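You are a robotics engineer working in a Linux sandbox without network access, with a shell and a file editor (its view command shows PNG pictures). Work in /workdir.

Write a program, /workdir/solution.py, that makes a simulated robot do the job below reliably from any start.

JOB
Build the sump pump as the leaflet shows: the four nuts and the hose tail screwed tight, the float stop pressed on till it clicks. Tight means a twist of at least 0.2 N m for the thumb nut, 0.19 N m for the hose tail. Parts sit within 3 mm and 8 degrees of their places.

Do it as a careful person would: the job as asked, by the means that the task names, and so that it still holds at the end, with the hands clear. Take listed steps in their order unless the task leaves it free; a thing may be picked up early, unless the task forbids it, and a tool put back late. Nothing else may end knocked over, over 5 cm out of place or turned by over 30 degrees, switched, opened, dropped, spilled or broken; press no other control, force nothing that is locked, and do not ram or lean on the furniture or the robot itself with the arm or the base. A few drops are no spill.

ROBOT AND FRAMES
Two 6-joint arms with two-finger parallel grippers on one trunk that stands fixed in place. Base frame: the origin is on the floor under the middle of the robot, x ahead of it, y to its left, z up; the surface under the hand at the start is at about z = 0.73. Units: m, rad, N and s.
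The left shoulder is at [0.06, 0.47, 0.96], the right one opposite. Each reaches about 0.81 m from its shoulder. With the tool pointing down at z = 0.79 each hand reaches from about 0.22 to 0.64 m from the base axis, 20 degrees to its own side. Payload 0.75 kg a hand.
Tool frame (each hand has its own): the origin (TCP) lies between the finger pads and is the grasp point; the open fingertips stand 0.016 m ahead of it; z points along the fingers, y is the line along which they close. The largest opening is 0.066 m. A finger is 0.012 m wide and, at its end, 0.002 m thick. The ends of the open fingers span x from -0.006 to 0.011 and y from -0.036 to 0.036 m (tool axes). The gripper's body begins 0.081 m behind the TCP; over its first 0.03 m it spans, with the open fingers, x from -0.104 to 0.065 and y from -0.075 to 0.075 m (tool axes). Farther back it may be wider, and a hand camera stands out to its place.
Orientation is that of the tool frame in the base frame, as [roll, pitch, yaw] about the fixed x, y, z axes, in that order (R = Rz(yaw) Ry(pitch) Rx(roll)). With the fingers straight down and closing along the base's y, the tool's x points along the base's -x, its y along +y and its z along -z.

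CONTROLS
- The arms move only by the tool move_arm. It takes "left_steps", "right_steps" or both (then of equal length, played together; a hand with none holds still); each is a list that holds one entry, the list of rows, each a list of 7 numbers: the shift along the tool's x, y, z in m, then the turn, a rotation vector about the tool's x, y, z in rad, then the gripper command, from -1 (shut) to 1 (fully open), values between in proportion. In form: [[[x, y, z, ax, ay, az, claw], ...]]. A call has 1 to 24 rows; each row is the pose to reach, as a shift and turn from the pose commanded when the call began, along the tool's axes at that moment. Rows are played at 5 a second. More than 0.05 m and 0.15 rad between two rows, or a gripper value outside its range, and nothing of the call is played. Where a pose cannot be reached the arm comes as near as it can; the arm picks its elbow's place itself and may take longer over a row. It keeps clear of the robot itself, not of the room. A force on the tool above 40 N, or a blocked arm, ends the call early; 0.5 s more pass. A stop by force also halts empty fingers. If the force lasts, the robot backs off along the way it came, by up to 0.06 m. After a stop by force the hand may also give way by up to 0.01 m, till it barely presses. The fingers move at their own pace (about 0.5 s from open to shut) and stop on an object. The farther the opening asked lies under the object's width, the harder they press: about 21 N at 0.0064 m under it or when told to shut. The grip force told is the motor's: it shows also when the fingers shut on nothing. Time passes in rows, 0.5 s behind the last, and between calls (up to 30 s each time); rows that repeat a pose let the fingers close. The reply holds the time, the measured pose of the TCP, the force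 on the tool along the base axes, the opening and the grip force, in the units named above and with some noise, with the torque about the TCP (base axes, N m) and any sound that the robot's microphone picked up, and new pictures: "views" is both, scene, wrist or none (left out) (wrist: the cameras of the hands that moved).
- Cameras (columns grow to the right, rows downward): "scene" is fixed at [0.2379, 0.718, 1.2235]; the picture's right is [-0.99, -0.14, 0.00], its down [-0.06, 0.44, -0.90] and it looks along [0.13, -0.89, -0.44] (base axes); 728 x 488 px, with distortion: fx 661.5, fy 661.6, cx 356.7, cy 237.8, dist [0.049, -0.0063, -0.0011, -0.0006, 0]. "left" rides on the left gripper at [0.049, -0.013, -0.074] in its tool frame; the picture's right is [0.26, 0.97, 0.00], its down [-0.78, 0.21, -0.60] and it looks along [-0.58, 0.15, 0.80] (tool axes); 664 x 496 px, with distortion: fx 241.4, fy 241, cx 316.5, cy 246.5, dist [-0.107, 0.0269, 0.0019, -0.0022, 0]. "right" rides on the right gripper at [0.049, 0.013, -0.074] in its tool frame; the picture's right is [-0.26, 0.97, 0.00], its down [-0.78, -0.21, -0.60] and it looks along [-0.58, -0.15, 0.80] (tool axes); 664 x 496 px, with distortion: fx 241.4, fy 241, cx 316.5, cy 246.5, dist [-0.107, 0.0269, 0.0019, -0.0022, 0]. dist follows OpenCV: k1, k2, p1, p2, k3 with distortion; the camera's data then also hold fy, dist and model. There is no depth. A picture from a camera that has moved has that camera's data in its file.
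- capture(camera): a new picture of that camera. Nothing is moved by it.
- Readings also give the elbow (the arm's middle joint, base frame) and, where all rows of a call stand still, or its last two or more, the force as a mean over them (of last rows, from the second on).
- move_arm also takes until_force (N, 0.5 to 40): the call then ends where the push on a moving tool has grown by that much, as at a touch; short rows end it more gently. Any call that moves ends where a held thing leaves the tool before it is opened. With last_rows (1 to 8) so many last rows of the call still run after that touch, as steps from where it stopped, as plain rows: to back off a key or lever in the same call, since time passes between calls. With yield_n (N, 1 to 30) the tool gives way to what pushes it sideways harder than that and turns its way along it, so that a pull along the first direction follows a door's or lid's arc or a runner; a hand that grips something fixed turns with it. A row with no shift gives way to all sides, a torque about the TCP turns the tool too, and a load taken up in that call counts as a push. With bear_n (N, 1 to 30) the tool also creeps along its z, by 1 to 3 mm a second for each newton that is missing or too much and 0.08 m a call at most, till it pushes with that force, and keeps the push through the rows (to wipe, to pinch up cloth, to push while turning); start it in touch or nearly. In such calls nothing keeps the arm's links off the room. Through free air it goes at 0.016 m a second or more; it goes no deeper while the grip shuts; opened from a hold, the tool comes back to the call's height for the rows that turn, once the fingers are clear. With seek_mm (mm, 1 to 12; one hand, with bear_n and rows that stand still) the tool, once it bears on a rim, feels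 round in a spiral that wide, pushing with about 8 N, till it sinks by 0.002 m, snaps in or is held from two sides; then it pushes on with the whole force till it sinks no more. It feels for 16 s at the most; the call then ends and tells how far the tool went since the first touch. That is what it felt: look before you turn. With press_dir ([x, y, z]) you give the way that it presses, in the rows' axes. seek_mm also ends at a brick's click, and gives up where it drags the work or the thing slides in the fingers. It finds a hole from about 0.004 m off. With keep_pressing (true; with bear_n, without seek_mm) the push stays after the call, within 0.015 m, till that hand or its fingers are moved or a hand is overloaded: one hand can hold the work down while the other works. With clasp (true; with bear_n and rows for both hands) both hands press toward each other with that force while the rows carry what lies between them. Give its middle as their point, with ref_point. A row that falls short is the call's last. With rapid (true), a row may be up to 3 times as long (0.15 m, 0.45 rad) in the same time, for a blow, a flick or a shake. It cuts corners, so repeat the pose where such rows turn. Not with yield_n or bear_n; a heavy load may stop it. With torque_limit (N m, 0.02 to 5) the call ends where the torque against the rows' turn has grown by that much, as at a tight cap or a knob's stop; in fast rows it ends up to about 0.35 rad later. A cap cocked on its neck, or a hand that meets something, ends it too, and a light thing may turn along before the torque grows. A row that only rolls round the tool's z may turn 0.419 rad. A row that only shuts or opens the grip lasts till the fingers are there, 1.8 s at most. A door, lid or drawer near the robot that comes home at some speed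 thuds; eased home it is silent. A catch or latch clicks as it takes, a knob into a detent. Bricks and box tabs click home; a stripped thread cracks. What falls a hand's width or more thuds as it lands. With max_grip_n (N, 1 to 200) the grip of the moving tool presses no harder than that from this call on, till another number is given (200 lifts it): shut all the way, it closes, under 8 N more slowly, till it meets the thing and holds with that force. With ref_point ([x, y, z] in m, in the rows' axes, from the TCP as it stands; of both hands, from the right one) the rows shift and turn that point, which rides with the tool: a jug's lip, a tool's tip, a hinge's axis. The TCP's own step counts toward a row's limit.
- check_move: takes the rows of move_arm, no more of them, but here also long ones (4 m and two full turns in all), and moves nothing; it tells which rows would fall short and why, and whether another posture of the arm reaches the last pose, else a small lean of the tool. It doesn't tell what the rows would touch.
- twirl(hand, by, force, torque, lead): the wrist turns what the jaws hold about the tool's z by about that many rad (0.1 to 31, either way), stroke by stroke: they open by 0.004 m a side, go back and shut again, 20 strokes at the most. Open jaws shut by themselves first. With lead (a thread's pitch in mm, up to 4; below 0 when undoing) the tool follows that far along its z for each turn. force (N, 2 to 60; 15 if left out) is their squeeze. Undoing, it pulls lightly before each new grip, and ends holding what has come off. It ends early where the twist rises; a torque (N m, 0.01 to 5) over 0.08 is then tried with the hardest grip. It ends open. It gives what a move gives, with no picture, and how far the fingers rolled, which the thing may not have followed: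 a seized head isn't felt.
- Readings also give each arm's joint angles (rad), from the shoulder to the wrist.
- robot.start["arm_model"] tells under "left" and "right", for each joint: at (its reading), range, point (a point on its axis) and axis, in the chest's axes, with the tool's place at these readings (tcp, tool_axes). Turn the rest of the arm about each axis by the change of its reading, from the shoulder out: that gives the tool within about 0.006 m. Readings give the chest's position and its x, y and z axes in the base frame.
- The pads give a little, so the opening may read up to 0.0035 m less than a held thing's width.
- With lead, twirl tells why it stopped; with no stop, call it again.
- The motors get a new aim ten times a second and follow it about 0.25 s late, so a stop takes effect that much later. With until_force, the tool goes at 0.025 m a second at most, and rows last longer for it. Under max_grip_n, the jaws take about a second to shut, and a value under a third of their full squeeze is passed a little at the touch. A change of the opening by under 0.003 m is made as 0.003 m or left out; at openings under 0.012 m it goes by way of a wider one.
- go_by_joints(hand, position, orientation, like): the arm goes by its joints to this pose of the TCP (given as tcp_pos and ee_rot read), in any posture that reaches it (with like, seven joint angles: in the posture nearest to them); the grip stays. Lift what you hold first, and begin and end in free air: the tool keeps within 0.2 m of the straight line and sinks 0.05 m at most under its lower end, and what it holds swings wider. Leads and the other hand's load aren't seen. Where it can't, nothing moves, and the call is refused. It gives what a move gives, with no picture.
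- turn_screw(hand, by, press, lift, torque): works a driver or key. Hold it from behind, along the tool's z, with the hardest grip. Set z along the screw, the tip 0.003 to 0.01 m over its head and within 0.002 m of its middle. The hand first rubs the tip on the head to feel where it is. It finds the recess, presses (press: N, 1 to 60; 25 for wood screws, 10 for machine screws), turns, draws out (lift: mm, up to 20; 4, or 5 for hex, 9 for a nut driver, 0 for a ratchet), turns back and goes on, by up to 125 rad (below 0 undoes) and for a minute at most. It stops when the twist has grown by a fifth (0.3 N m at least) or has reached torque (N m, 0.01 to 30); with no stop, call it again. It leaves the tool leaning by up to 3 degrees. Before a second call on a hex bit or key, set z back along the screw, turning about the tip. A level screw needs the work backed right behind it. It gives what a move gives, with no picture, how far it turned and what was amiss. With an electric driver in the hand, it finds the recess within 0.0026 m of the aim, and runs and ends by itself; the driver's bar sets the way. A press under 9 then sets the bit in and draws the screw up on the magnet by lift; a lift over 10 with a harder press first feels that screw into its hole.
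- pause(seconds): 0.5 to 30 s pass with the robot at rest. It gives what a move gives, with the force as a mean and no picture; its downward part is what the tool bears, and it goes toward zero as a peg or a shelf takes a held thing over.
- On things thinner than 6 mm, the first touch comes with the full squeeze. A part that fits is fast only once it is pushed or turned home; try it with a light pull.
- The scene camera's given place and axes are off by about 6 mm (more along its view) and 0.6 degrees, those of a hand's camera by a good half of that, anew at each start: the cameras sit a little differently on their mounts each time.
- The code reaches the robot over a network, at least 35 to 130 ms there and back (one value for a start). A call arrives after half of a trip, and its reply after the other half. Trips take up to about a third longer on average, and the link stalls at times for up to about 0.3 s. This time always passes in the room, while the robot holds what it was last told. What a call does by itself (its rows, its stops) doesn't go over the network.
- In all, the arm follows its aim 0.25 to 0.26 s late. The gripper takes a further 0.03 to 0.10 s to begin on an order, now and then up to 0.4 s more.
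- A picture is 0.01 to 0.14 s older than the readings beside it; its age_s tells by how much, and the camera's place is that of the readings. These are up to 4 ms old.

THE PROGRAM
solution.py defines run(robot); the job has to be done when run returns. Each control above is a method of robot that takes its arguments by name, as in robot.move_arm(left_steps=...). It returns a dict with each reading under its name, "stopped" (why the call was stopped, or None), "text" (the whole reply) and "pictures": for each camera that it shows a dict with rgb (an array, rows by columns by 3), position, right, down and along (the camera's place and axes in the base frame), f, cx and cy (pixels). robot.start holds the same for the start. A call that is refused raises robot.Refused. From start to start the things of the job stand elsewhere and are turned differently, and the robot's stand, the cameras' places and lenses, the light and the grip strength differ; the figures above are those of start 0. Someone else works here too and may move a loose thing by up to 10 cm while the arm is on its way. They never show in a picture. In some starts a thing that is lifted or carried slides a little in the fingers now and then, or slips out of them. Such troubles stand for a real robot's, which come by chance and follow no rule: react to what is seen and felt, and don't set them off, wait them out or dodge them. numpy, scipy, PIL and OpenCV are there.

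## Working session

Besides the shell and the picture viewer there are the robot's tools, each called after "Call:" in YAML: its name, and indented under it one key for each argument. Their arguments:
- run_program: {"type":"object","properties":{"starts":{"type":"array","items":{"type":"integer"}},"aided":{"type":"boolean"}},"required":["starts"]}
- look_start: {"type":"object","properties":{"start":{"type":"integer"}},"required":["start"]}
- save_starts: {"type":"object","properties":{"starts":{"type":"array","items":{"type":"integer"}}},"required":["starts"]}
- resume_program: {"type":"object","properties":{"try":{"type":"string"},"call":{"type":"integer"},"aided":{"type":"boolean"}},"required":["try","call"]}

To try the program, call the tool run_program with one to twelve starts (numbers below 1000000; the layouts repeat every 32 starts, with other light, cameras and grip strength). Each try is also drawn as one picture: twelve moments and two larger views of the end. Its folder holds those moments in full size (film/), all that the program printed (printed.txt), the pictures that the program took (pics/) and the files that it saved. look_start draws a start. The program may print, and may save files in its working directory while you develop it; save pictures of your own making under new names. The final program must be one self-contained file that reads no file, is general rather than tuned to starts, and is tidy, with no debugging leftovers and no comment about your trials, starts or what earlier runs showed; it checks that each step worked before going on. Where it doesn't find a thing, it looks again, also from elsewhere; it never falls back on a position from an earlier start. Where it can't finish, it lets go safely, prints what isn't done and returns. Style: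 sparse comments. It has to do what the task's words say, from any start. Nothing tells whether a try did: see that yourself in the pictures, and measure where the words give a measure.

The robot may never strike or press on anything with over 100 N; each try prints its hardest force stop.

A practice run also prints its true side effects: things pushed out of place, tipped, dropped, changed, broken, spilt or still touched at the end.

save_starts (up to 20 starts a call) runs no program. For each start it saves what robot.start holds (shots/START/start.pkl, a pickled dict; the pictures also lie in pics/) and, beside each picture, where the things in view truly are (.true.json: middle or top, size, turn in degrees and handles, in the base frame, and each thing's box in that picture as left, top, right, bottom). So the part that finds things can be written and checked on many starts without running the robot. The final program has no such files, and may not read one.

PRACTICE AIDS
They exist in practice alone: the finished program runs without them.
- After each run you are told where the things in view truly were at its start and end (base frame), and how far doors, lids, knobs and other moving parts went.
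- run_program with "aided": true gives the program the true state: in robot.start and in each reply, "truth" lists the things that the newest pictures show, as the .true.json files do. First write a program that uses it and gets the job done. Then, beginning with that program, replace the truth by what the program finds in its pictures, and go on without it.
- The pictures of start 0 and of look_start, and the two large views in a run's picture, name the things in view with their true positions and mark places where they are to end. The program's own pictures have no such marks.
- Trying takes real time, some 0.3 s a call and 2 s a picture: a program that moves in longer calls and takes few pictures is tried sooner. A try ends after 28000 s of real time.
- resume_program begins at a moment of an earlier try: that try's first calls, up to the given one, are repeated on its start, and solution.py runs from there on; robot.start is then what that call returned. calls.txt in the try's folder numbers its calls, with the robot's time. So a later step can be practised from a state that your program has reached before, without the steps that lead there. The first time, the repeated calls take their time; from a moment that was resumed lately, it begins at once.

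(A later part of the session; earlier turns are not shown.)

View /workdir/runs/050_start219/film.png

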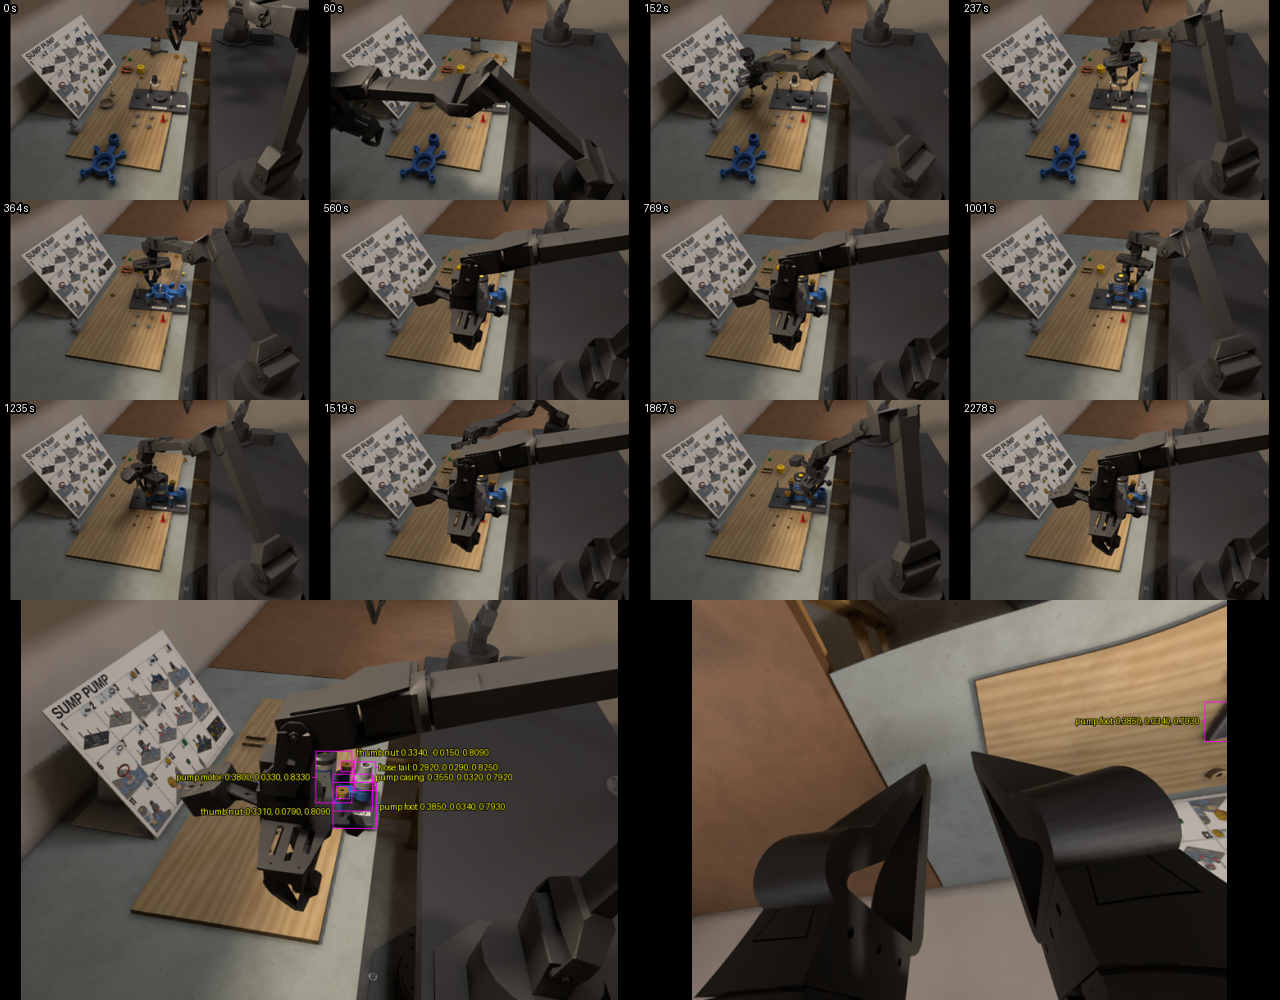

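View /workdir/runs/050_start223/film.png

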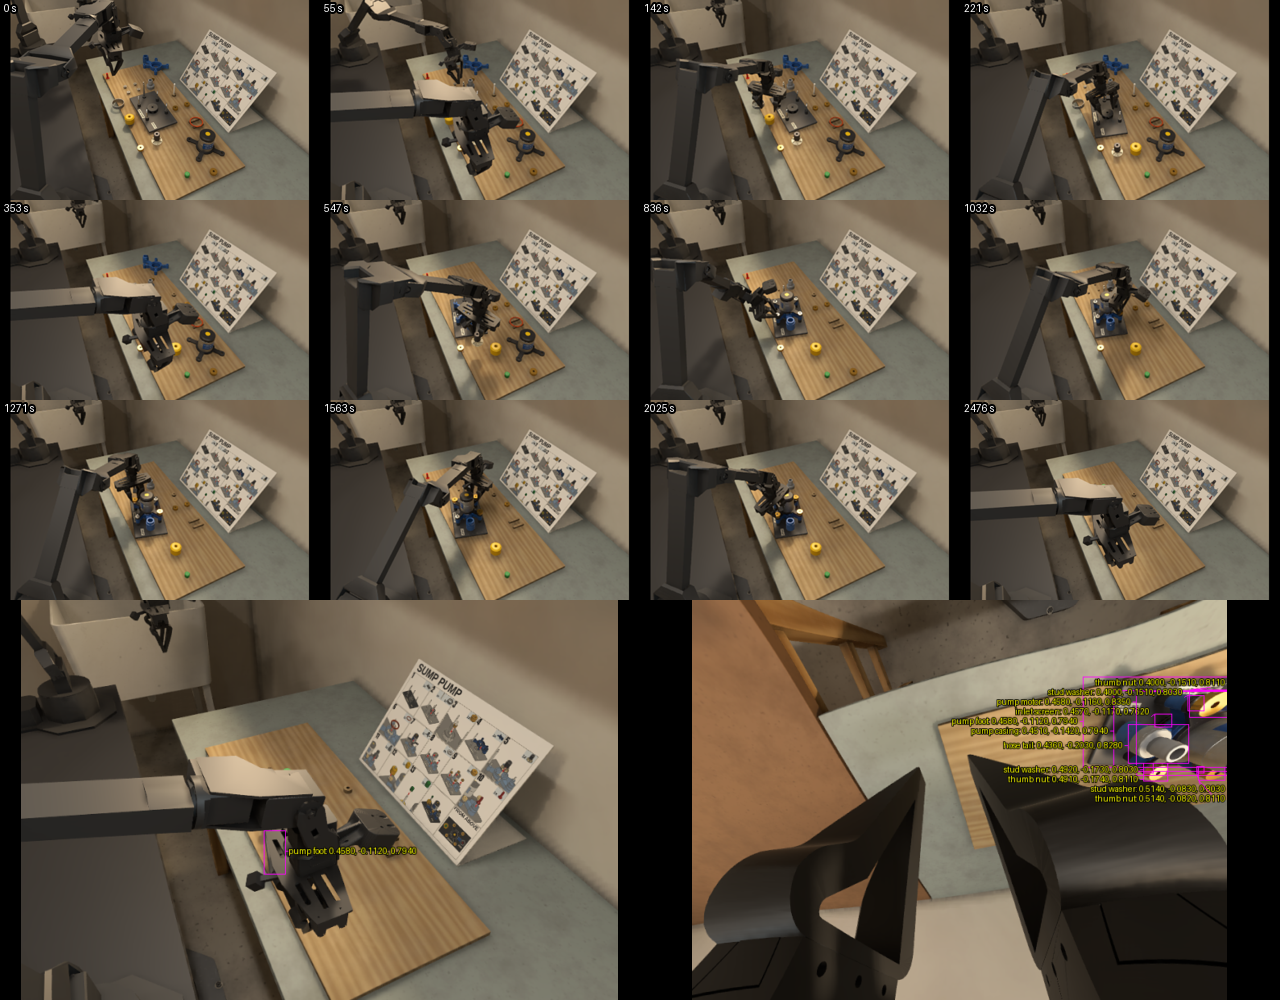

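```bash
cd /workdir; ls runs/050_start219 runs/050_start219/film; grep -vc " ok " /tmp/dry1.txt; wc -l /tmp/dry1.txt; grep -v " ok " /tmp/dry1.txt | head -20; for s in 212 213 214 215 216 217 218 219 220 221 222 223; do echo == $s; cat runs/050_start$s/printed.txt | tail -25; done
```

```text
runs/050_start219:
calls.txt
film
film.png
pics
printed.txt
solution.py

runs/050_start219/film:
00_0s.png
01_60s.png
02_152s.png
03_237s.png
04_364s.png
05_560s.png
06_769s.png
07_1001s.png
08_1235s.png
09_1519s.png
10_1867s.png
11_2278s.png
0
128 /tmp/dry1.txt
== 212
Fitted the ceramic shaft.
Fitted the inlet screen.
Fitted the thrust bush.
Fitted the pump casing.
Fitted the impeller.
Fitted the casing seal.
Fitted the pump motor.
Fitted the stud washer.
Fitted the stud washer.
Fitted the stud washer.
Fitted the stud washer.
Fitted the thumb nut, at 0.31 N m.
Trying again: the left arm: stopped in row 3 (left hand): the held thing left the tool; the commanded pose is now the measured one.
Fitted the thumb nut, at 0.32 N m.
Fitted the thumb nut, at 0.30 N m.
Fitted the thumb nut, at 0.32 N m.
Fitted the check valve.
Fitted the hose tail, at 0.35 N m.
Fitted the switch float.
Fitted the float stop.
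The pump is built.
== 213
Fitted the pump casing.
Trying again: the right arm: stopped in row 8 (right hand): the held thing left the tool; the commanded pose is now the measured one.
Fitted the impeller.
Fitted the casing seal.
Fitted the pump motor.
Trying again: the stud washer does not go in.
Trying again: the stud washer does not go in.
Trying again: the stud washer does not go in.
Trying again: the stud washer does not go in.
Trying again: the stud washer does not go in.
Fitted the stud washer.
Fitted the stud washer.
Fitted the stud washer.
Fitted the stud washer.
Fitted the thumb nut, at 0.28 N m.
Fitted the thumb nut, at 0.24 N m.
Fitted the thumb nut, at 0.24 N m.
Trying again: the thumb nut fell off.
Trying again: the right arm: stopped in row 4 (right hand): the held thing left the tool; the commanded pose is now the measured one.
Fitted the thumb nut, at 0.25 N m.
Fitted the check valve.
Fitted the hose tail, at 0.29 N m.
Fitted the switch float.
Fitted the float stop.
The pump is built.
== 214
Fitted the ceramic shaft.
Fitted the inlet screen.
Fitted the thrust bush.
Fitted the pump casing.
Fitted the impeller.
Fitted the casing seal.
Fitted the pump motor.
Fitted the stud washer.
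Fitted the stud washer.
Fitted the stud washer.
Fitted the stud washer.
Fitted the thumb nut, at 0.20 N m.
Fitted the thumb nut, at 0.23 N m.
Trying again: the right arm: stopped in row 5 (right hand): the held thing left the tool; the commanded pose is now the measured one.
Fitted the thumb nut, at 0.23 N m.
Fitted the thumb nut, at 0.21 N m.
Fitted the check valve.
Fitted the hose tail, at 0.24 N m.
Fitted the switch float.
Trying again: something is in the way of the fingers at the float stop.
Fitted the float stop.
The pump is built.
== 215
Fitted the ceramic shaft.
Fitted the inlet screen.
Fitted the thrust bush.
Fitted the pump casing.
Fitted the impeller.
Fitted the casing seal.
Fitted the pump motor.
Fitted the stud washer.
Fitted the stud washer.
Fitted the stud washer.
Fitted the stud washer.
Fitted the thumb nut, at 0.29 N m.
Fitted the thumb nut, at 0.35 N m.
Fitted the thumb nut, at 0.35 N m.
Fitted the thumb nut, at 0.33 N m.
Fitted the check valve.
Fitted the hose tail, at 0.40 N m.
Fitted the switch float.
Fitted the float stop.
The pump is built.
== 216
Fitted the inlet screen.
Fitted the thrust bush.
Fitted the pump casing.
Fitted the impeller.
Fitted the casing seal.
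Fitted the pump motor.
Trying again: the stud washer does not go in.
Trying again: the stud washer is not seen in the fingers.
Trying again: the fingers missed the stud washer.
Fitted the stud washer.
Fitted the stud washer.
Fitted the stud washer.
Fitted the stud washer.
Trying again: the thumb nut withstands only 0.20 N m.
Trying again: the thumb nut withstands only 0.20 N m.
Fitted the thumb nut, at 0.22 N m.
Fitted the thumb nut, at 0.21 N m.
Fitted the thumb nut, at 0.21 N m.
Fitted the thumb nut, at 0.21 N m.
Trying again: the check valve is not where it was.
Fitted the check valve.
Fitted the hose tail, at 0.21 N m.
Fitted the switch float.
Fitted the float stop.
The pump is built.
== 217
Fitted the ceramic shaft.
Fitted the inlet screen.
Fitted the thrust bush.
Fitted the pump casing.
Fitted the impeller.
Fitted the casing seal.
Fitted the pump motor.
Fitted the stud washer.
Trying again: the stud washer is not seen in the fingers.
Trying again: the stud washer has to be aimed anew.
Fitted the stud washer.
Trying again: the stud washer does not go in.
Fitted the stud washer.
Fitted the stud washer.
Fitted the thumb nut, at 0.33 N m.
Fitted the thumb nut, at 0.33 N m.
Fitted the thumb nut, at 0.28 N m.
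Fitted the thumb nut, at 0.28 N m.
Trying again: the check valve does not go in.
Fitted the check valve.
Fitted the hose tail, at 0.32 N m.
Fitted the switch float.
Fitted the float stop.
The pump is built.
== 218
Fitted the ceramic shaft.
Fitted the inlet screen.
Fitted the thrust bush.
Fitted the pump casing.
Fitted the impeller.
Fitted the casing seal.
Fitted the pump motor.
Fitted the stud washer.
Fitted the stud washer.
Fitted the stud washer.
Fitted the stud washer.
Trying again: the thumb nut withstands only 0.18 N m.
Fitted the thumb nut, at 0.21 N m.
Trying again: the thumb nut withstands only 0.19 N m.
Trying again: the thumb nut withstands only 0.19 N m.
Fitted the thumb nut, at 0.20 N m.
Fitted the thumb nut, at 0.22 N m.
Fitted the thumb nut, at 0.21 N m.
Fitted the check valve.
Fitted the hose tail, at 0.24 N m.
Fitted the switch float.
Fitted the float stop.
Not done: thumb nut (not proven tight)
== 219
Fitted the ceramic shaft.
Trying again: the inlet screen is not where it was.
Fitted the inlet screen.
Fitted the thrust bush.
Fitted the pump casing.
Fitted the impeller.
Fitted the casing seal.
Fitted the pump motor.
Fitted the stud washer.
Fitted the stud washer.
Fitted the stud washer.
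Fitted the stud washer.
Fitted the thumb nut, at 0.23 N m.
Fitted the thumb nut, at 0.22 N m.
Trying again: the thumb nut is not screwed home.
Fitted the thumb nut, at 0.23 N m.
Fitted the thumb nut, at 0.24 N m.
Fitted the check valve.
Fitted the hose tail, at 0.25 N m.
Fitted the switch float.
Fitted the float stop.
The pump is built.
== 220
Fitted the ceramic shaft.
Fitted the inlet screen.
Fitted the thrust bush.
Fitted the pump casing.
Fitted the impeller.
Fitted the casing seal.
Fitted the pump motor.
Fitted the stud washer.
Fitted the stud washer.
Fitted the stud washer.
Fitted the stud washer.
Fitted the thumb nut, at 0.28 N m.
Fitted the thumb nut, at 0.25 N m.
Fitted the thumb nut, at 0.28 N m.
Fitted the thumb nut, at 0.24 N m.
Fitted the check valve.
Fitted the hose tail, at 0.29 N m.
Fitted the switch float.
Fitted the float stop.
The pump is built.
== 221
Fitted the ceramic shaft.
Fitted the inlet screen.
Fitted the thrust bush.
Fitted the pump casing.
Fitted the impeller.
Fitted the casing seal.
Fitted the pump motor.
Fitted the stud washer.
Fitted the stud washer.
Fitted the stud washer.
Fitted the stud washer.
Fitted the thumb nut, at 0.24 N m.
Fitted the thumb nut, at 0.21 N m.
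Fitted the thumb nut, at 0.22 N m.
Fitted the thumb nut, at 0.20 N m.
Fitted the check valve.
Fitted the hose tail, at 0.25 N m.
Fitted the switch float.
Fitted the float stop.
The pump is built.
== 222
Fitted the ceramic shaft.
Fitted the inlet screen.
Fitted the thrust bush.
Fitted the pump casing.
Fitted the impeller.
Fitted the casing seal.
Fitted the pump motor.
Fitted the stud washer.
Fitted the stud washer.
Fitted the stud washer.
Fitted the stud washer.
Fitted the thumb nut, at 0.28 N m.
Fitted the thumb nut, at 0.29 N m.
Fitted the thumb nut, at 0.25 N m.
Fitted the thumb nut, at 0.25 N m.
Fitted the check valve.
Fitted the hose tail, at 0.29 N m.
Fitted the switch float.
Fitted the float stop.
The pump is built.
== 223
Fitted the ceramic shaft.
Fitted the inlet screen.
Fitted the thrust bush.
Fitted the pump casing.
Fitted the impeller.
Fitted the casing seal.
Fitted the pump motor.
Fitted the stud washer.
Fitted the stud washer.
Fitted the stud washer.
Fitted the stud washer.
Fitted the thumb nut, at 0.24 N m.
Fitted the thumb nut, at 0.21 N m.
Fitted the thumb nut, at 0.21 N m.
Fitted the thumb nut, at 0.22 N m.
Fitted the check valve.
Fitted the hose tail, at 0.26 N m.
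Trying again: the switch float is not where it was.
Fitted the switch float.
Fitted the float stop.
The pump is built.
```

```bash
cd /workdir; cat dev/pm.py; for s in 216 218 219 223; do echo == $s; ls runs/050_start$s/pics | grep png | tail -8 | tr '\n' ' '; echo; tail -12 runs/050_start$s/calls.txt | cut -c1-220; done
```

```text
import sys,glob,cv2,numpy as np
run=sys.argv[1]; ims=[]
for a in sys.argv[2:]:
    f=glob.glob(f'/workdir/runs/{run}/pics/{int(a):03d}_*.png')[0]; im=cv2.imread(f)
    im=cv2.resize(im[:380,80:560],None,fx=0.85,fy=0.85); cv2.putText(im,a,(5,20),0,0.7,(0,255,255),2); ims.append(im)
while len(ims)%3: ims.append(ims[0]*0)
cv2.imwrite('/tmp/m.png',np.vstack([np.hstack(ims[i:i+3]) for i in range(0,len(ims),3)]))
== 216
722_right.png 768_right.png 799_right.png 818_right.png 907_right.png 934_right.png 936_right.png 940_right.png 
2020 2900.1 s move_arm
2021 2900.9 s move_arm
2022 2901.7 s move_arm
2023 2901.8 s capture
2024 2903.2 s move_arm
2025 2904.6 s move_arm
2026 2906.0 s move_arm
2027 2906.8 s move_arm
2028 2908.0 s move_arm
2029 2909.8 s move_arm
2030 2909.9 s capture
2031 2914.6 s move_arm
== 218
862_left.png 872_left.png 876_left.png 878_left.png 881_left.png 904_left.png 923_left.png 947_left.png 
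1872 2548.2 s capture
1873 2549.6 s move_arm
1874 2551.0 s move_arm
1875 2552.3 s move_arm
1876 2553.7 s move_arm
1877 2554.8 s move_arm
1878 2555.8 s move_arm
1879 2557.6 s move_arm
1880 2558.5 s move_arm
1881 2558.6 s capture
1882 2564.3 s move_arm
1883 2565.5 s move_arm
== 219
865_left.png 874_left.png 878_left.png 880_left.png 883_left.png 912_left.png 955_left.png 977_left.png 
1617 2262.4 s move_arm
1618 2263.2 s move_arm
1619 2263.2 s capture
1620 2264.8 s move_arm
1621 2266.2 s move_arm
1622 2267.6 s move_arm
1623 2268.5 s move_arm
1624 2269.7 s move_arm
1625 2271.4 s move_arm
1626 2271.5 s capture
1627 2277.1 s move_arm
1628 2277.9 s move_arm
== 223
825_right.png 858_right.png 877_right.png 897_right.png 957_right.png 988_right.png 990_right.png 993_right.png 
1696 2460.4 s move_arm
1697 2461.2 s move_arm
1698 2461.3 s capture
1699 2462.8 s move_arm
1700 2464.2 s move_arm
1701 2465.6 s move_arm
1702 2466.6 s move_arm
1703 2467.6 s move_arm
1704 2469.3 s move_arm
1705 2470.4 s move_arm
1706 2470.5 s capture
1707 2476.0 s move_arm
```

```bash
cd /workdir; wc -l src/*; cat src/k_fitting.py
```

```text
   102 src/a_geom.py
   191 src/b_shape.py
   194 src/c_vision.py
    49 src/d_kin.py
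   313 src/e_hand.py
   145 src/f_parts.py
   296 src/g_find.py
    77 src/h_foot.py
   259 src/i_bench.py
   370 src/j_handling.py
   440 src/k_fitting.py
  2436 total


# ---------------------------------------------------------------- building the pump

class Seat:
    """Where a part comes to rest on its guide, with heights over that (mm).

    entry: it meets its stud, rod or bore; clear: it passes over all else; lift: the hand needs room from here up;
    loose: it may be let go; floor: the hand lowers it no farther; thread: how far it is screwed on from there.
    """

    def __init__(self, kind, at, entry, clear=0, guide=FOOT, lift=0, loose=4.5, floor=-5, thread=0):
        self.kind, self.guide, self.at, self.part, self.done = kind, guide, np.array(at) * MM, None, False
        self.entry, self.clear, self.lift = entry * MM, max(entry, clear) * MM, lift * MM
        self.loose, self.floor, self.thread = loose * MM, floor * MM, thread * MM
        self.turned, self.twists, self.tight, self.proofs = 0, [], 0, []

    @property
    def twist(self):
        """The most that the part has been measured to withstand."""
        return max(self.proofs, default=0)


def leaflet():
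    crosswise = [STUDS[k] for k in (0, 2, 1, 3)]
    return [Seat(SHAFT, (0, 0, 3.5), 13.7, 20), Seat(SCREEN, (0, 0, 0), 17.2, 80),
            Seat(BUSH, (0, 0, 13.7), 60.3, guide=SHAFT), Seat(CASING, (0, 0, 17.2), 43.5, 62),
            Seat(IMPELLER, (0, 0, 22.7), 51.3, guide=SHAFT), Seat(SEAL, (0, 0, 19.1), 5, 42, CASING, 36, 10.5, 5),
            Seat(MOTOR, (0, 0, 42), 18.7, 38),
            *[Seat(WASHER, (*at, 48), 12.7, lift=6.5, loose=10.4, floor=4) for at in crosswise],
            *[Seat(NUT, (*at, 55.2), 5.5, 8, thread=5.2) for at in crosswise],
            Seat(VALVE, (*OUTLET, 21), 22.7, guide=CASING, lift=4, loose=11, floor=3),
            Seat(TAIL, (*OUTLET, 39), 5, 17, CASING, thread=6),
            Seat(FLOAT, (*ROD, 7.5), 84.5), Seat(STOP, (*ROD, 83), 9, loose=10.5, floor=0)]


# The fingers on a threaded part: its width there, their height over its final place, the turn that is surely free.
WRENCH = {NUT: (0.0255, 0.0045, 34), TAIL: (0.0226, 0.030, 13), STOP: (0.0, 0.0158, 0)}
ENOUGH, WRIST_FRICTION, TIGHT = {NUT: 0.2, TAIL: 0.19}, 0.04, 5


class Fitter(Handler):
    """Fits the parts one after the other."""

    def __init__(self, robot):
        super().__init__(robot)
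        self.seats, self.troubles = leaflet(), (Trouble, robot.Refused, ValueError)
        self.perch = Seat(WASHER, (*ROD, 82), 10, floor=0)

    def stretch(self, T):
        """How far the hands have to stretch for the studs of a foot at this pose; most so across the motor."""
        studs = apply(T, np.c_[STUDS, np.zeros(4)] * MM)[:, :2]
        ways = np.array([arm.shoulder[:2] - studs for arm in self.arms])
        across = np.maximum(0, (unit(ways) * unit(T[:2, 3] - studs)).sum(-1))
        return (np.maximum(0, np.linalg.norm(ways, axis=-1) - 0.58) * (1 + 2 * across ** 2)).min(0).max()

    def handier(self):
        """A pose for the foot that is worth the move, the small parts in its way and the space it needs; or None."""
        start, options = self.foot.T, []
        small = [p for p in self.loose() if p.kind.round and not p.kind.rack]
        fixed, skin = self.bodies(self.foot, *small) + self.racks, FOOT.shape.skin()
        outline = skin[skin[:, 2] < 0][::3]
        room = min(clearance(skin_balls(*self.foot.body), self.bodies(self.foot) + self.racks), 0.012) - 0.002
        overhang = max(beyond(self.board, apply(start, outline)).max(), 0)
        for x, y, yaw in itertools.product(np.arange(-40, 1, 8) * MM, np.arange(-40, 41, 8) * MM, range(-16, 17, 8)):
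            T = shift((x, y, 0)) @ start @ pose(rot(Z * yaw * DEG))
            x0 = gap(self.origin, T)
            if norm(x0[:2]) < 0.041 and abs(x0[5]) < 0.35 and beyond(self.board, apply(T, outline)).max() <= overhang:
                options.append((self.stretch(T) + 0.1 * np.hypot(x, y) + 0.0002 * abs(yaw), T))
        least, best = self.stretch(start) - 0.012, None
        for cost, T in sorted(options, key=lambda o: o[0]):
            if cost > least:
                break
            swept = np.vstack([skin_balls(FOOT.shape, start @ step(gap(start, T) * u)) for u in (1, 0.5)])
            blockers = [p for p in small if clearance(swept, [p.body], room) < room]
            if cost + 0.012 * len(blockers) < least and clearance(swept, fixed, room) >= room:
                least, best = cost + 0.012 * len(blockers), (T, blockers, swept[:, :3])
        return best

    def draw_near(self):
        """Slide the bare foot by a few centimetres if its far studs are hard to reach."""
        foot, start, better = self.foot, self.foot.T, self.handier()
        if not better:
            return
        T, blockers, swept = better
        log('DRAW', self.stretch(start), self.stretch(T), (T - start)[:3, 3] / MM, gap(start, T)[5] / DEG, [p.kind.name for p in blockers])  #D
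        for part in [arm.load for arm in self.arms if arm.load] + blockers:
            self.bring(part, None, 0, swept)
        move = self.plan(foot, T, 0.01)
        show(foot, move)  #D
        if move:
            arm = move.take.arm
            self.seize(foot, move.take)
            try:
                arm.settle(foot.T @ inv(start) @ T @ inv(foot.held), within=0.002, tries=2, pace=0.004)
            finally:
                self.release(arm, move.take.opening)
            self.find_pump(arm)

    def guide(self, seat):
        return next(p for p in self.parts if p.kind is seat.guide and p.place is not None)

    def site(self, seat):
        return self.guide(seat).T @ shift(seat.at)

    def spots(self, part, avoid, anyhow=False):
        """A washer can also pass from hand to hand on the tip of the float rod."""
        yield from super().spots(part, avoid, anyhow)
        perch = self.site(self.perch)
        if part.kind is WASHER and clearance(skin_balls(WASHER.shape, perch), self.bodies(self.foot)) > 0.005:
            yield perch @ SPINS, 0

    def set_down(self, part, stance):
        if not perched(part.kind, stance.T):
            return super().set_down(part, stance)
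        self.insert(part, stance, self.perch, 0.025)
        part.place, part.relays = None, part.relays + 1

    def aim(self, arm, seat, fresh):
        """Look at the load, the pump and the part that guides the load."""
        view, guide = arm.picture(), self.guide(seat)
        if arm.load:
            self.see_load(arm, view)
        if not self.locate(view, fresh) and fresh:
            self.find_pump(arm)
            raise Trouble('the pump was not seen well')
        if guide.kind is SHAFT:
            upright = self.foot.T @ level(guide.place, guide.place[2, 3])
            guesses = [guide.T] + [upright @ pose(rot(S[:3, 0] * 0.04)) for S in SPINS[::4] if fresh]
            found = self.see(view, guide, upright if fresh else guide.T,
                             doubt(sigmas(0.0003, 0.0003, 0.04 if fresh else 0.006, 0.002)), guesses=guesses)
            if fresh and not self.failures and found.count > 7 and found.score < 0.3:
                raise Trouble('the ceramic shaft is not seen in its place')
            if found.count > 9 and found.score > (0.35 if found.count > 20 else SEEN):
                guide.place = pose((inv(self.foot.T) @ found.T)[:3, :3], guide.place[:3, 3])
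        elif guide.kind is CASING:
            found = self.see(view, guide, guide.T, doubt(sigmas(0.0003, 0.0001, 0.001, 0.004)))
            if found.count > 60 and found.good:
                guide.place = level(inv(self.foot.T) @ found.T, guide.place[2, 3])
        guide.T = self.foot.T @ guide.place
        return view

    def wiggle(self, arm, goal, radius, force):
        """Circle with the load, widest along the line of sight, while it presses lightly; True if it sinks."""
        before, sight = arm.height(goal), unit(goal[:3, 3] - apply(arm.T, EYE)) * (1, 1, 0)
        radii = radius * np.minimum(np.minimum(np.arange(1, 25) / 12, np.arange(23, -1, -1) / 3), 1)
        oval = np.eye(3) + 0.8 * np.outer(sight, sight)
        poses = [shift(r * oval @ rot(Z * 0.8 * k) @ X) @ arm.over(goal, before) for k, r in enumerate(radii)]
        arm.play([arm.pressing(T, force) for T in poses], touching=True)
        log('  wiggle', radius / MM, gap(goal, arm.T @ arm.load.held)[:3] / MM, arm.reply[arm.name + '_wrist_force'])  #D
        return arm.height(goal) < before - 0.0015

    def insert(self, part, stance, seat, rise):
        """Lower a held part into its seat and let go of it."""
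        arm, held, site = stance.arm, part.held, self.site(seat)
        spin = pose((inv(site) @ stance.T)[:3, :3])
        part.goal = site @ spin
        tool = arm.over(part.goal, rise)
        aside = shift(-0.025 * unit(tool[:3, 0] * (1, 1, 0))) @ tool
        self.visit(arm, aside if seat.guide is SHAFT and strain(arm.shoulder, aside) < np.inf else tool)
        between = [seat.entry + 0.008] if seat.clear > seat.entry + 0.015 else []
        heights = [seat.clear + 0.007, *between, seat.entry + 0.004]
        for k, height in enumerate(heights):
            self.aim(arm, seat, k == 0)
            goal, slip = self.site(seat) @ spin, gap(held, part.held)
            if norm(slip[:3]) > 0.005 or norm(slip[3:]) > 0.12 or norm((goal - site)[:3, 3]) > 0.018:
                raise Trouble(f'the {part.kind.name} has to be aimed anew')
            arm.settle(arm.over(goal, height), part.held[:3, 3], 0.0004, 3 if height == heights[-1] else 2)
        log('  start', gap(goal, arm.T @ part.held)[:3] / MM, gap(goal, arm.T @ part.held)[3:] / DEG)  #D
        arm.heard, radii, light = '', [0.0014, 0.0027], part.kind is WASHER
        for _ in range(5):
            if self.lower(arm, goal, max(seat.entry - 0.008, seat.floor), 0.003, 0.003 if light else 0.0045):
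                self.lower(arm, goal, seat.floor, 0.005, 0.003 if light else 0.0045)
            left = arm.height(goal) - seat.loose
            if left < -0.0025 or not radii or (left < -0.0005 and len(radii) < 2):
                break
            if not self.wiggle(arm, goal, radii[0], 1.5 if light else 2.5):
                radii.pop(0)
        # The shaft's end is hidden now, so a poorer match is no sign that it has slid.
        part.score *= part.kind is not SHAFT
        self.see_load(arm, arm.picture())
        x, threaded = gap(goal, part.T), seat.entry > 0.05 or self.failures > 1
        log('  left', (x[2] - seat.loose) / MM, x[:3] / MM, x[3:] / DEG)  #D
        if (x[2] > seat.loose or norm(x[3:5]) > 0.25) and not (threaded and x[2] < seat.entry - 0.005):
            raise Trouble(f'the {part.kind.name} does not go in')
        if part.kind is STOP:
            self.push(arm)
        self.release(arm, arm.width + 0.007)
        part.T, part.place, seat.part, seat.turned, seat.proofs = goal, inv(self.foot.T) @ goal, part, 0, []
        self.check(arm, seat)

    def push(self, arm):
        """Press down harder and harder, until something is heard to snap home or the hand slips."""
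        start = arm.T
        with contextlib.suppress(Trouble):
            for force in range(4, 33, 4):
                sunk = (start - arm.T)[2, 3]
                if self.snapped() or sunk > 0.012:
                    break
                arm.play([arm.pressing(lifted(start, -sunk), force - less) for less in (3, 2, 1, 0)], touching=True)
                log('  push', force, gap(start, arm.T)[:3] / MM, arm.reply[arm.name + '_wrist_force'], arm.heard)  #D

    def snapped(self):
        return any(word in arm.heard for arm in self.arms for word in ('snap', 'click'))

    def check(self, arm, seat):
        """See that a part sits in its seat; where it shows elsewhere, it is loose again."""
        part, kind = seat.part, seat.kind
        cov = doubt(sigmas(0.0012, 0.002, 0.04, 0.002 if kind.round else 0.02))
        leans = [pose(rot(S[:3, 0] * 0.05)) for S in SPINS[::4] if kind is SHAFT]
        for close in (False, True):
            for view in self.look(part.middle, 0.17, arm=arm) if close else [arm.picture()]:
                self.locate(view, fresh=close)
                found = self.see(view, part, part.T, cov, 0.004, guesses=[part.T @ lean for lean in leans])
                x = gap(part.T, found.T)
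                log('CHECK', kind.name, found.good, x[:3] / MM, x[3:] / DEG)  #D
                if found.good and max(norm(x[:2]), x[2], norm(x[3:]) / 32) < (0.006 if kind is SEAL else 0.0035):
                    if kind in (SCREEN, CASING, MOTOR):
                        part.place = level(inv(self.foot.T) @ found.T, part.place[2, 3])
                    return
                if close and found.good:
                    part.T, part.place, seat.part = found.T, None, None
                    raise Trouble(f'the {kind.name} does not sit right')
        T, place, part.place, seat.part = part.T, part.place, None, None
        if self.search(part) and not part.near(T):
            raise Trouble(f'the {kind.name} fell off')
        part.T, part.place, part.lost, seat.part = T, place, False, part

    def wrench(self, seat):
        """The best way to stand over a threaded part: the arm, its lean, and the wrist's range that is free."""
        rolls, things, site = np.arange(-2.8, 2.81, 0.07), self.things(seat.part), self.site(seat)[:3, 3]
        balls, away = hand_balls(round(WRENCH[seat.kind][0] / MM) + 6), unit((site - self.foot.T[:3, 3]) * (1, 1, 0))
        stands, best = [], (np.inf, None)
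        for arm, back, out in itertools.product(self.arms, (0, 3, 6, 9, 13, 18, 24, 30, 36), (0, 4, 8, 12)):
            inward = unit((arm.shoulder - site) * (1, 1, 0))
            lean = swing(Z, Z + np.tan(back * DEG) * inward + np.tan(out * DEG) * away)
            tool = self.grip_pose(seat, arm, lean, 0)
            cost = max(strain(arm.shoulder, T, 0.7) for T in (tool, lifted(tool, 0.025))) + 6 * norm(lean)
            stands.append((cost + 0.3 * self.failures * self.dice.random(), arm, lean, tool))
        for cost, arm, lean, tool in sorted(stands, key=lambda s: s[0]):
            if cost + 0.3 >= best[0]:
                break
            tools = np.array([tool @ pose(rot(Z * roll)) for roll in rolls])
            runs, count = ndimage.label([abs(T[2, 1]) < 0.22 and all(
                clearance(moved(lifted(T, h), balls), things, 0.003) >= 0.003 for h in (0, 0.025)) for T in tools])
            for run in (np.flatnonzero(runs == k + 1)[:42] for k in range(count)):
                total = cost + 16 / len(run) + self.blindness(tools[run[[len(run) // 2]]], 0.03)[0]
                if len(run) > 4 and total < best[0]:
                    best = total, arm, lean, rolls[run[0]], rolls[run[-1]]
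        if best[1] is None:
            raise Trouble(f'no hand can turn the {seat.kind.name}')
        return best[1:]

    def grip_pose(self, seat, arm, lean, roll):
        """The tool's pose round a threaded part, with the wrist at this roll."""
        site = self.site(seat)
        point = apply(site, Z * (WRENCH[seat.kind][1] + 0.004 - seat.thread))
        R = rot(lean) @ rot(swing(Z, site[:3, 2])) @ rot(Z * heading(point - arm.shoulder)) @ DOWN
        return pose(R @ rot(Z * roll), point) @ shift(Z * (0.004 - TIP[2]))

    def stroke(self, arm, q, start, end, opening, steps):
        """Open, roll back, shut and roll on, at one go or in steps. Returns the twist on the wrist after each step."""
        if not steps:
            arm.roll(q, [arm.q[5] - q[5]] + [start] * 4 + [end] * 2, [opening] * 3 + [0] * 4)
            return [arm.twist]
        arm.clasp(opening)
        arm.roll(q, [start], [opening])
        arm.clasp(0)
        twists = []
        for roll in np.linspace(start, end, steps + 1)[1:]:
            arm.roll(q, [roll] * 2, [0] * 2)
            twists.append(arm.twist)
        return twists

    def screw(self, seat, arm, lean, low, high):
        """Turn a part until the pads slip on it, then measure the twist that it withstands; False if they lose it."""
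        width, _, free = WRENCH[seat.kind]
        opening, end, astray, last, proofs = width + 0.007, seat.turned + 1.5 * free + 6, True, None, len(seat.proofs)
        flattest = min(np.linspace(low + 0.17, high - 0.17, 15),
                       key=lambda roll: abs(self.grip_pose(seat, arm, lean, roll)[2, 1]))
        for count in itertools.count():
            starting, near = seat.turned < 3 and norm(lean) > 0.13, seat.turned > free or seat.tight > 0
            middle, proving = flattest if starting else (low + high) / 2, seat.tight >= TIGHT or seat.turned > end
            if astray or (starting, near) != last or count % 12 == 0:
                arm.clasp(opening)
                if count:
                    arm.roll(q, [0], [opening])
                if count % 12 == 0:
                    self.aim(arm, seat, fresh=False)
                tool = self.grip_pose(seat, arm, lean, middle) @ shift(-X * 0.002 * near)
                arm.settle(tool, within=0.0006)
                q = solve(arm.shoulder, tool)
            span = min(middle - low, high - middle)
            reach = min(span, 0.25 if seat.tight or starting or proving else 0.36 if near else 0.8)
            # How hard the pads bite depends on how they meet the knurls.
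            phase = min(span - reach, 0.13) * (count % 3 - 1) * near
            twists = self.stroke(arm, q, phase - reach, phase + reach, opening, 8 if proving else int(seat.tight > 0))
            log('  stroke', count, np.array(twists), arm.width / MM, gap(tool, arm.T)[:3] / MM, arm.reply[arm.name + '_wrist_force'], seat.turned)  #D
            if abs(arm.width - width) > 0.004:
                return False
            seat.turned, astray, last = seat.turned + 2 * reach, norm(gap(tool, arm.T)[:3]) > 0.004, (starting, near)
            if proving:
                seat.proofs.append(np.sort(twists)[-2:].mean() - WRIST_FRICTION)
                if seat.twist >= 1.15 * ENOUGH[seat.kind] or len(seat.proofs) == proofs + 3:
                    return True
                seat.tight, end = min(seat.tight, TIGHT - 3), seat.turned + 1.2
            else:
                seat.twists += twists
                hard = twists[0] > min(np.median(seat.twists[:8]), 0.11) + 0.085
                seat.tight = seat.tight + 1 if hard else max(0, seat.tight - 0.4 * (not astray))

    def tighten(self, seat):
        part, (arm, lean, low, high) = seat.part, self.wrench(seat)
        middle, opening = (low + high) / 2, WRENCH[seat.kind][0] + 0.007
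        log('WRENCH', arm.name, norm(lean) / DEG, low / DEG, high / DEG)  #D
        self.visit(arm, lifted(self.grip_pose(seat, arm, lean, middle), 0.03), opening)
        self.aim(arm, seat, fresh=True)
        arm.settle(lifted(self.grip_pose(seat, arm, lean, middle), 0.012), within=0.001, tries=2)
        held = self.screw(seat, arm, lean, low, high)
        self.release(arm, opening)
        view = self.aim(arm, seat, fresh=False)
        home = self.site(seat) @ shift(-Z * seat.thread)
        found = max((self.see(view, part, lifted(home, h), doubt(sigmas(0.0007, 0.003, 0.02, 0.002)))
                     for h in (0, seat.thread)), key=lambda f: f.score)
        left = gap(home, found.T)[2]
        log('TIGHT', part.kind.name, seat.tight, len(seat.twists), left / MM, np.array(seat.proofs))  #D
        if seat.tight < TIGHT and not found.good:
            self.check(arm, seat)
        if not held or (found.good and left > 0.003):
            seat.tight, seat.proofs = min(seat.tight, TIGHT - 2) * (left < 0.003), []
            raise Trouble(f'the {part.kind.name} is not screwed home')
        # A part that the pads can get no tighter does not hold up the rest; it is reported at the end.
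        if seat.twist < ENOUGH[seat.kind] * (0.7 if len(seat.proofs) >= 9 or self.failures > 5 else 1):
            seat.tight = min(seat.tight, TIGHT - 3)
            raise Trouble(f'the {part.kind.name} withstands only {seat.twist:.2f} N m')
        part.T, part.place = home, inv(self.foot.T) @ home

    def press(self, seat):
        """Press the float stop home with the shut fingertips."""
        arm, lean, low, high = self.wrench(seat)
        self.visit(arm, lifted(self.grip_pose(seat, arm, lean, (low + high) / 2), 0.03), 0.004)
        self.aim(arm, seat, fresh=True)
        arm.clasp(0)
        tool = self.grip_pose(seat, arm, lean, (low + high) / 2) @ shift(-X * TIP[0])
        arm.settle(lifted(tool, 0.012))
        arm.go(lifted(tool, -0.002), pace=0.002, touching=True)
        self.push(arm)
        arm.go(arm.T, touching=True)
        arm.rise(0.03)
        if not self.snapped():
            raise Trouble('the float stop did not click')

    def fill(self, seat):
        """Put the handiest loose part into a seat, unless a lost one turns out to have dropped into it."""
        loose = [p for p in self.parts if p.kind is seat.kind and p.place is None]
        for part in loose:
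            if part.lost and self.search(part) and part.near(self.site(seat)):
                part.T, seat.part = self.site(seat), part
                part.place = inv(self.foot.T) @ part.T
                return self.check(self.nearest(part.middle), seat)
        loose = [part for part in loose if not part.lost]
        if not loose:
            raise Trouble(f'the {seat.kind.name} was not found')
        rise = max(seat.clear + 0.015, CRUISE - self.site(seat)[2, 3])
        goal = self.site(seat) @ shift(Z * seat.lift)

        def cost(part):
            move = self.plan(part, goal, rise - seat.lift)
            return -1 if part.arm else move.cost if move else 20 + norm(part.middle - goal[:3, 3])
        part = min(loose, key=cost) if loose[1:] else loose[0]
        for other in [arm.load for arm in self.arms if arm.load not in (None, part)]:
            self.bring(other, None, 0)
        if part.arm and self.failures in ((5,) if part.kind is WASHER else (2, 5)):
            self.bring(part, None, 0)
        self.insert(part, self.bring(part, goal, rise - seat.lift), seat, rise)

    def mount(self, seat):
        shaft = self.seats[0]
        if seat.kind is BUSH and self.failures:
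            self.check(self.nearest(self.foot.middle), shaft) if shaft.part else self.fill(shaft)
        if seat.part is None:
            self.fill(seat)
        if seat.thread:
            self.tighten(seat)
        if seat.kind is STOP and not self.snapped():
            self.press(seat)
        if seat.kind in (SCREEN, CASING, MOTOR, NUT, TAIL, FLOAT):
            self.join(seat.part)

    def persist(self, action, tries):
        """Repeat an action until it works."""
        for self.failures in range(tries):
            try:
                if self.failures:
                    self.recover()
                return action()
            except self.troubles as trouble:
                log('TROUBLE', trouble)  #D
                checkpoint(self, f'trouble{_ROBOT[0].calls}')  #D
                if self.failures == tries - 1:
                    raise
                print(f'Trying again: {trouble}.')

    def build(self):
        if not self.pump:
            self.persist(self.calibrate, 2)
        if not self.surveyed:
            self.persist(lambda: self.identify(self.survey()), 2)
            checkpoint(self, 'survey')  #D
        if not self.seats[0].done:
            self.origin = self.foot.T
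            self.persist(lambda: self.failures < 3 and self.draw_near(), 5)
            checkpoint(self, 'near')  #D
        for seat in self.seats:
            if not seat.done:
                self.persist(lambda: self.mount(seat), 8)
                seat.done = True
                print(f'Fitted the {seat.kind.name}' + f', at {seat.twist:.2f} N m' * bool(seat.thread) + '.')
                checkpoint(self, f'{self.seats.index(seat):02d}{seat.kind.name.split()[-1]}')  #D

    def leave(self):
        """Set down what the hands hold, and take them out of the way."""
        self.recover()
        for arm in self.arms:
            if arm.load:
                self.bring(arm.load, None, 0)
        for arm in self.arms:
            self.park(arm)


def run(robot):
    fitter = Fitter(robot)
    for action in (fitter.build, lambda: fitter.persist(fitter.leave, 3)):
        try:
            action()
        except fitter.troubles as trouble:
            print(f'Stopped: {trouble}.')
    missing = [seat.kind.name + ' (not proven tight)' * bool(seat.done and seat.part) for seat in fitter.seats
               if not (seat.done and seat.part and seat.twist >= ENOUGH.get(seat.kind, 0))]
    print('Not done: ' + ', '.join(missing) if missing else 'The pump is built.')
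```

```bash
cd /workdir; cat > /tmp/last.py <<'E'
import glob,cv2,numpy as np,os
ims=[]
for s in range(212,224):
    fs=sorted(glob.glob(f'/workdir/runs/050_start{s}/pics/*.png'),key=lambda f:int(os.path.basename(f).split('_')[0]))
    f=fs[-1]; im=cv2.imread(f); print(s,f,im.shape)
    im=cv2.resize(im[:380,80:560],None,fx=0.9,fy=0.9); cv2.putText(im,str(s),(5,20),0,0.7,(0,255,255),2); ims.append(im)
cv2.imwrite('/tmp/m.png',np.vstack([np.hstack(ims[i:i+4]) for i in range(0,len(ims),4)]))
E
python3 /tmp/last.py
```

```text
212 /workdir/runs/050_start212/pics/1490_right.png (496, 664, 3)
213 /workdir/runs/050_start213/pics/1632_right.png (496, 664, 3)
214 /workdir/runs/050_start214/pics/1645_right.png (496, 664, 3)
215 /workdir/runs/050_start215/pics/1479_right.png (496, 664, 3)
216 /workdir/runs/050_start216/pics/2101_left.png (496, 664, 3)
217 /workdir/runs/050_start217/pics/1426_right.png (496, 664, 3)
218 /workdir/runs/050_start218/pics/1951_right.png (496, 664, 3)
219 /workdir/runs/050_start219/pics/1692_right.png (496, 664, 3)
220 /workdir/runs/050_start220/pics/1318_right.png (496, 664, 3)
221 /workdir/runs/050_start221/pics/1546_right.png (496, 664, 3)
222 /workdir/runs/050_start222/pics/1331_right.png (496, 664, 3)
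223 /workdir/runs/050_start223/pics/1776_right.png (496, 664, 3)
```

View /tmp/m.png

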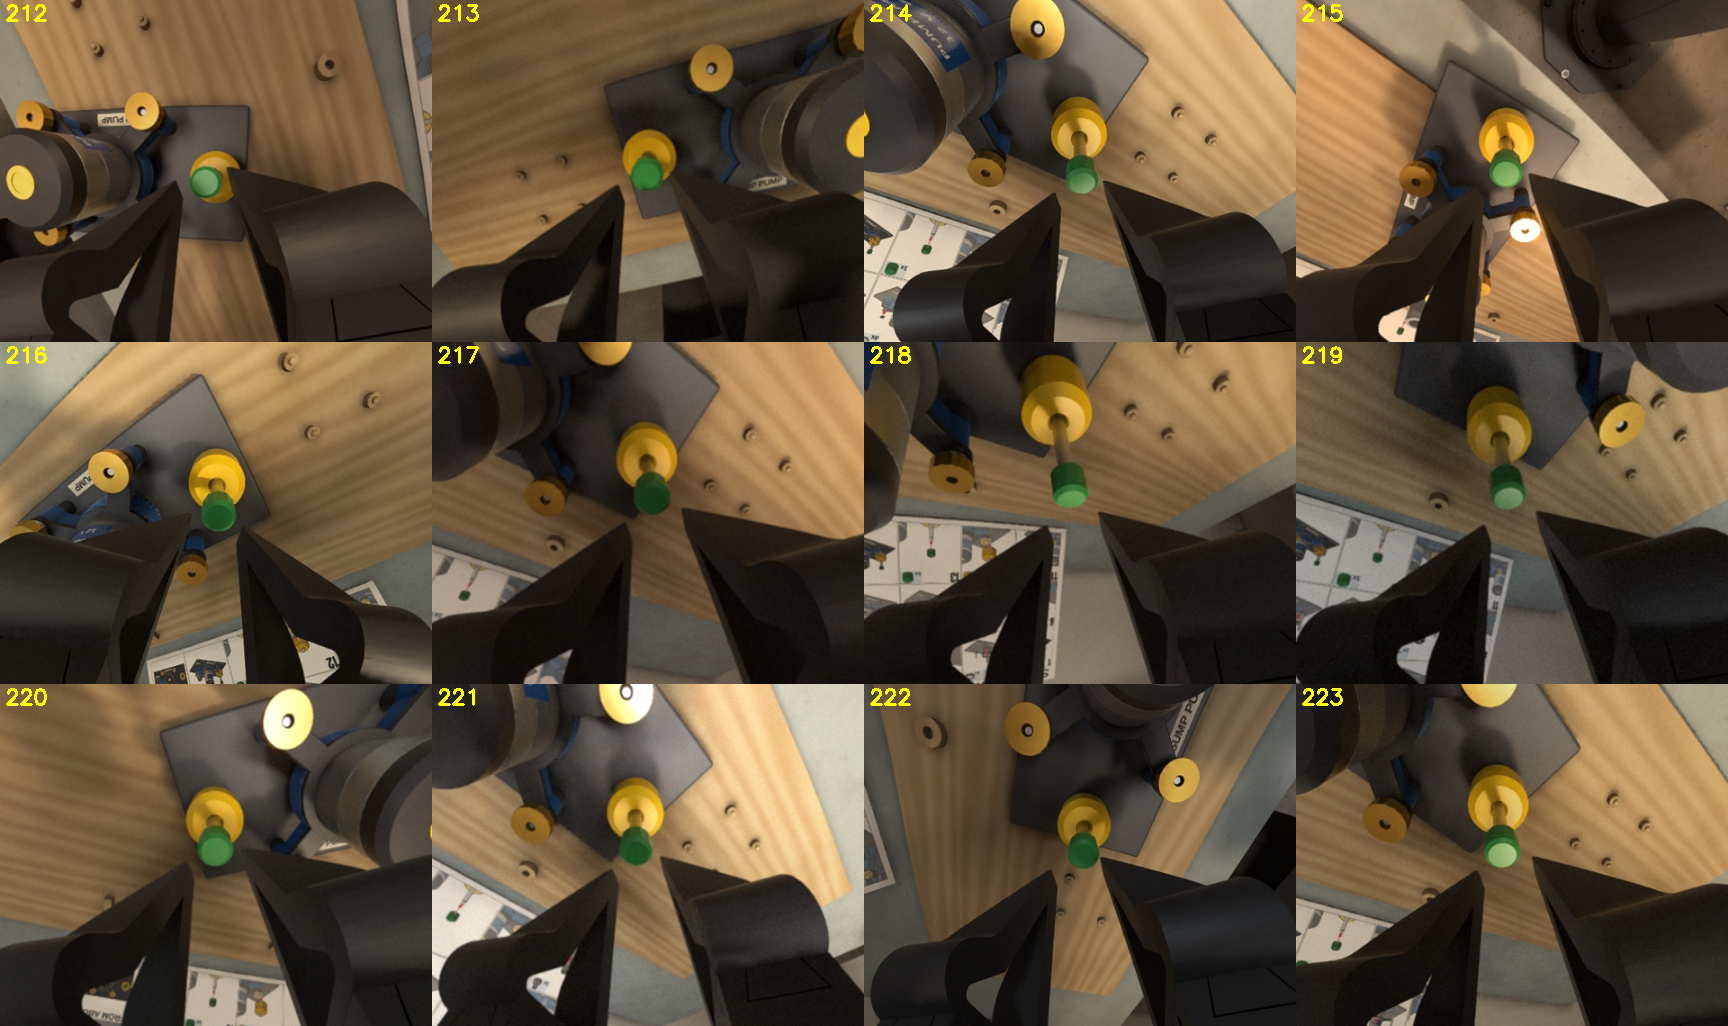

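```bash
cd /workdir; grep -n "#" solution.py | cut -c1-170; grep -n "open(\|pickle\|imwrite\|truth\|checkpoint\|log(" solution.py; head -30 solution.py; python3 -m pyflakes solution.py 2>&1 | head; awk 'length>125' solution.py | wc -l
```

```text
22:# ---------------------------------------------------------------- geometry
105:# ---------------------------------------------------------------- shapes
296:# ---------------------------------------------------------------- pictures
406:        # Blur draws a curved edge toward its inner side.
477:# ---------------------------------------------------------------- kinematics
526:# ---------------------------------------------------------------- the hand
532:# Cross-sections of a finger: z, x from, x to, y from, y to (mm, y counted from the pad).
604:        # Where each joint rests beside its command after a move backward and after a move forward.
836:# ---------------------------------------------------------------- the pump's parts
981:# ---------------------------------------------------------------- finding parts
1194:            continue  # The board's edge and the studs look like the shaft.
1276:# ---------------------------------------------------------------- the foot, and what it shows of the arms
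1352:# ---------------------------------------------------------------- the bench
1604:# ---------------------------------------------------------------- taking and setting down
1709:        # A spot at the very limit of the next hand's reach is of no use if the part lands a little beside it.
1955:                # It has flipped and is pinched by its faces.
1967:# ---------------------------------------------------------------- building the pump
2001:# The fingers on a threaded part: its width there, their height over its final place, the turn that is surely free.
2139:        # The shaft's end is hidden now, so a poorer match is no sign that it has slid.
2252:            # How hard the pads bite depends on how they meet the knurls.
2286:        # A part that the pads can get no tighter does not hold up the rest; it is reported at the end.
303:    tone = np.log(rgb + np.float32(4))
319:    tone = np.log(rgb + np.float32(30))
1016:            light[k] += w * (np.log(view.pick(view.tone[..., 2], uv) / 64 + 30) - view.arm.wood[1])
1299:    tone = np.log(plan.rgb + 20)
import collections
import contextlib
import copy
import functools
import itertools

import cv2
import numpy as np
from scipy import ndimage
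from scipy.optimize import least_squares
from scipy.spatial.transform import Rotation

MM = 0.001
DEG = np.pi / 180
X, Y, Z = np.eye(3)


class Trouble(Exception):
    """A step did not work as planned."""


# ---------------------------------------------------------------- geometry

def unit(v):
    v = np.asarray(v, float)
    return v / np.maximum(np.linalg.norm(v, axis=-1, keepdims=True), 1e-12)


def norm(v):
    return float(np.linalg.norm(v))
python3.13: No module named pyflakes
0
```

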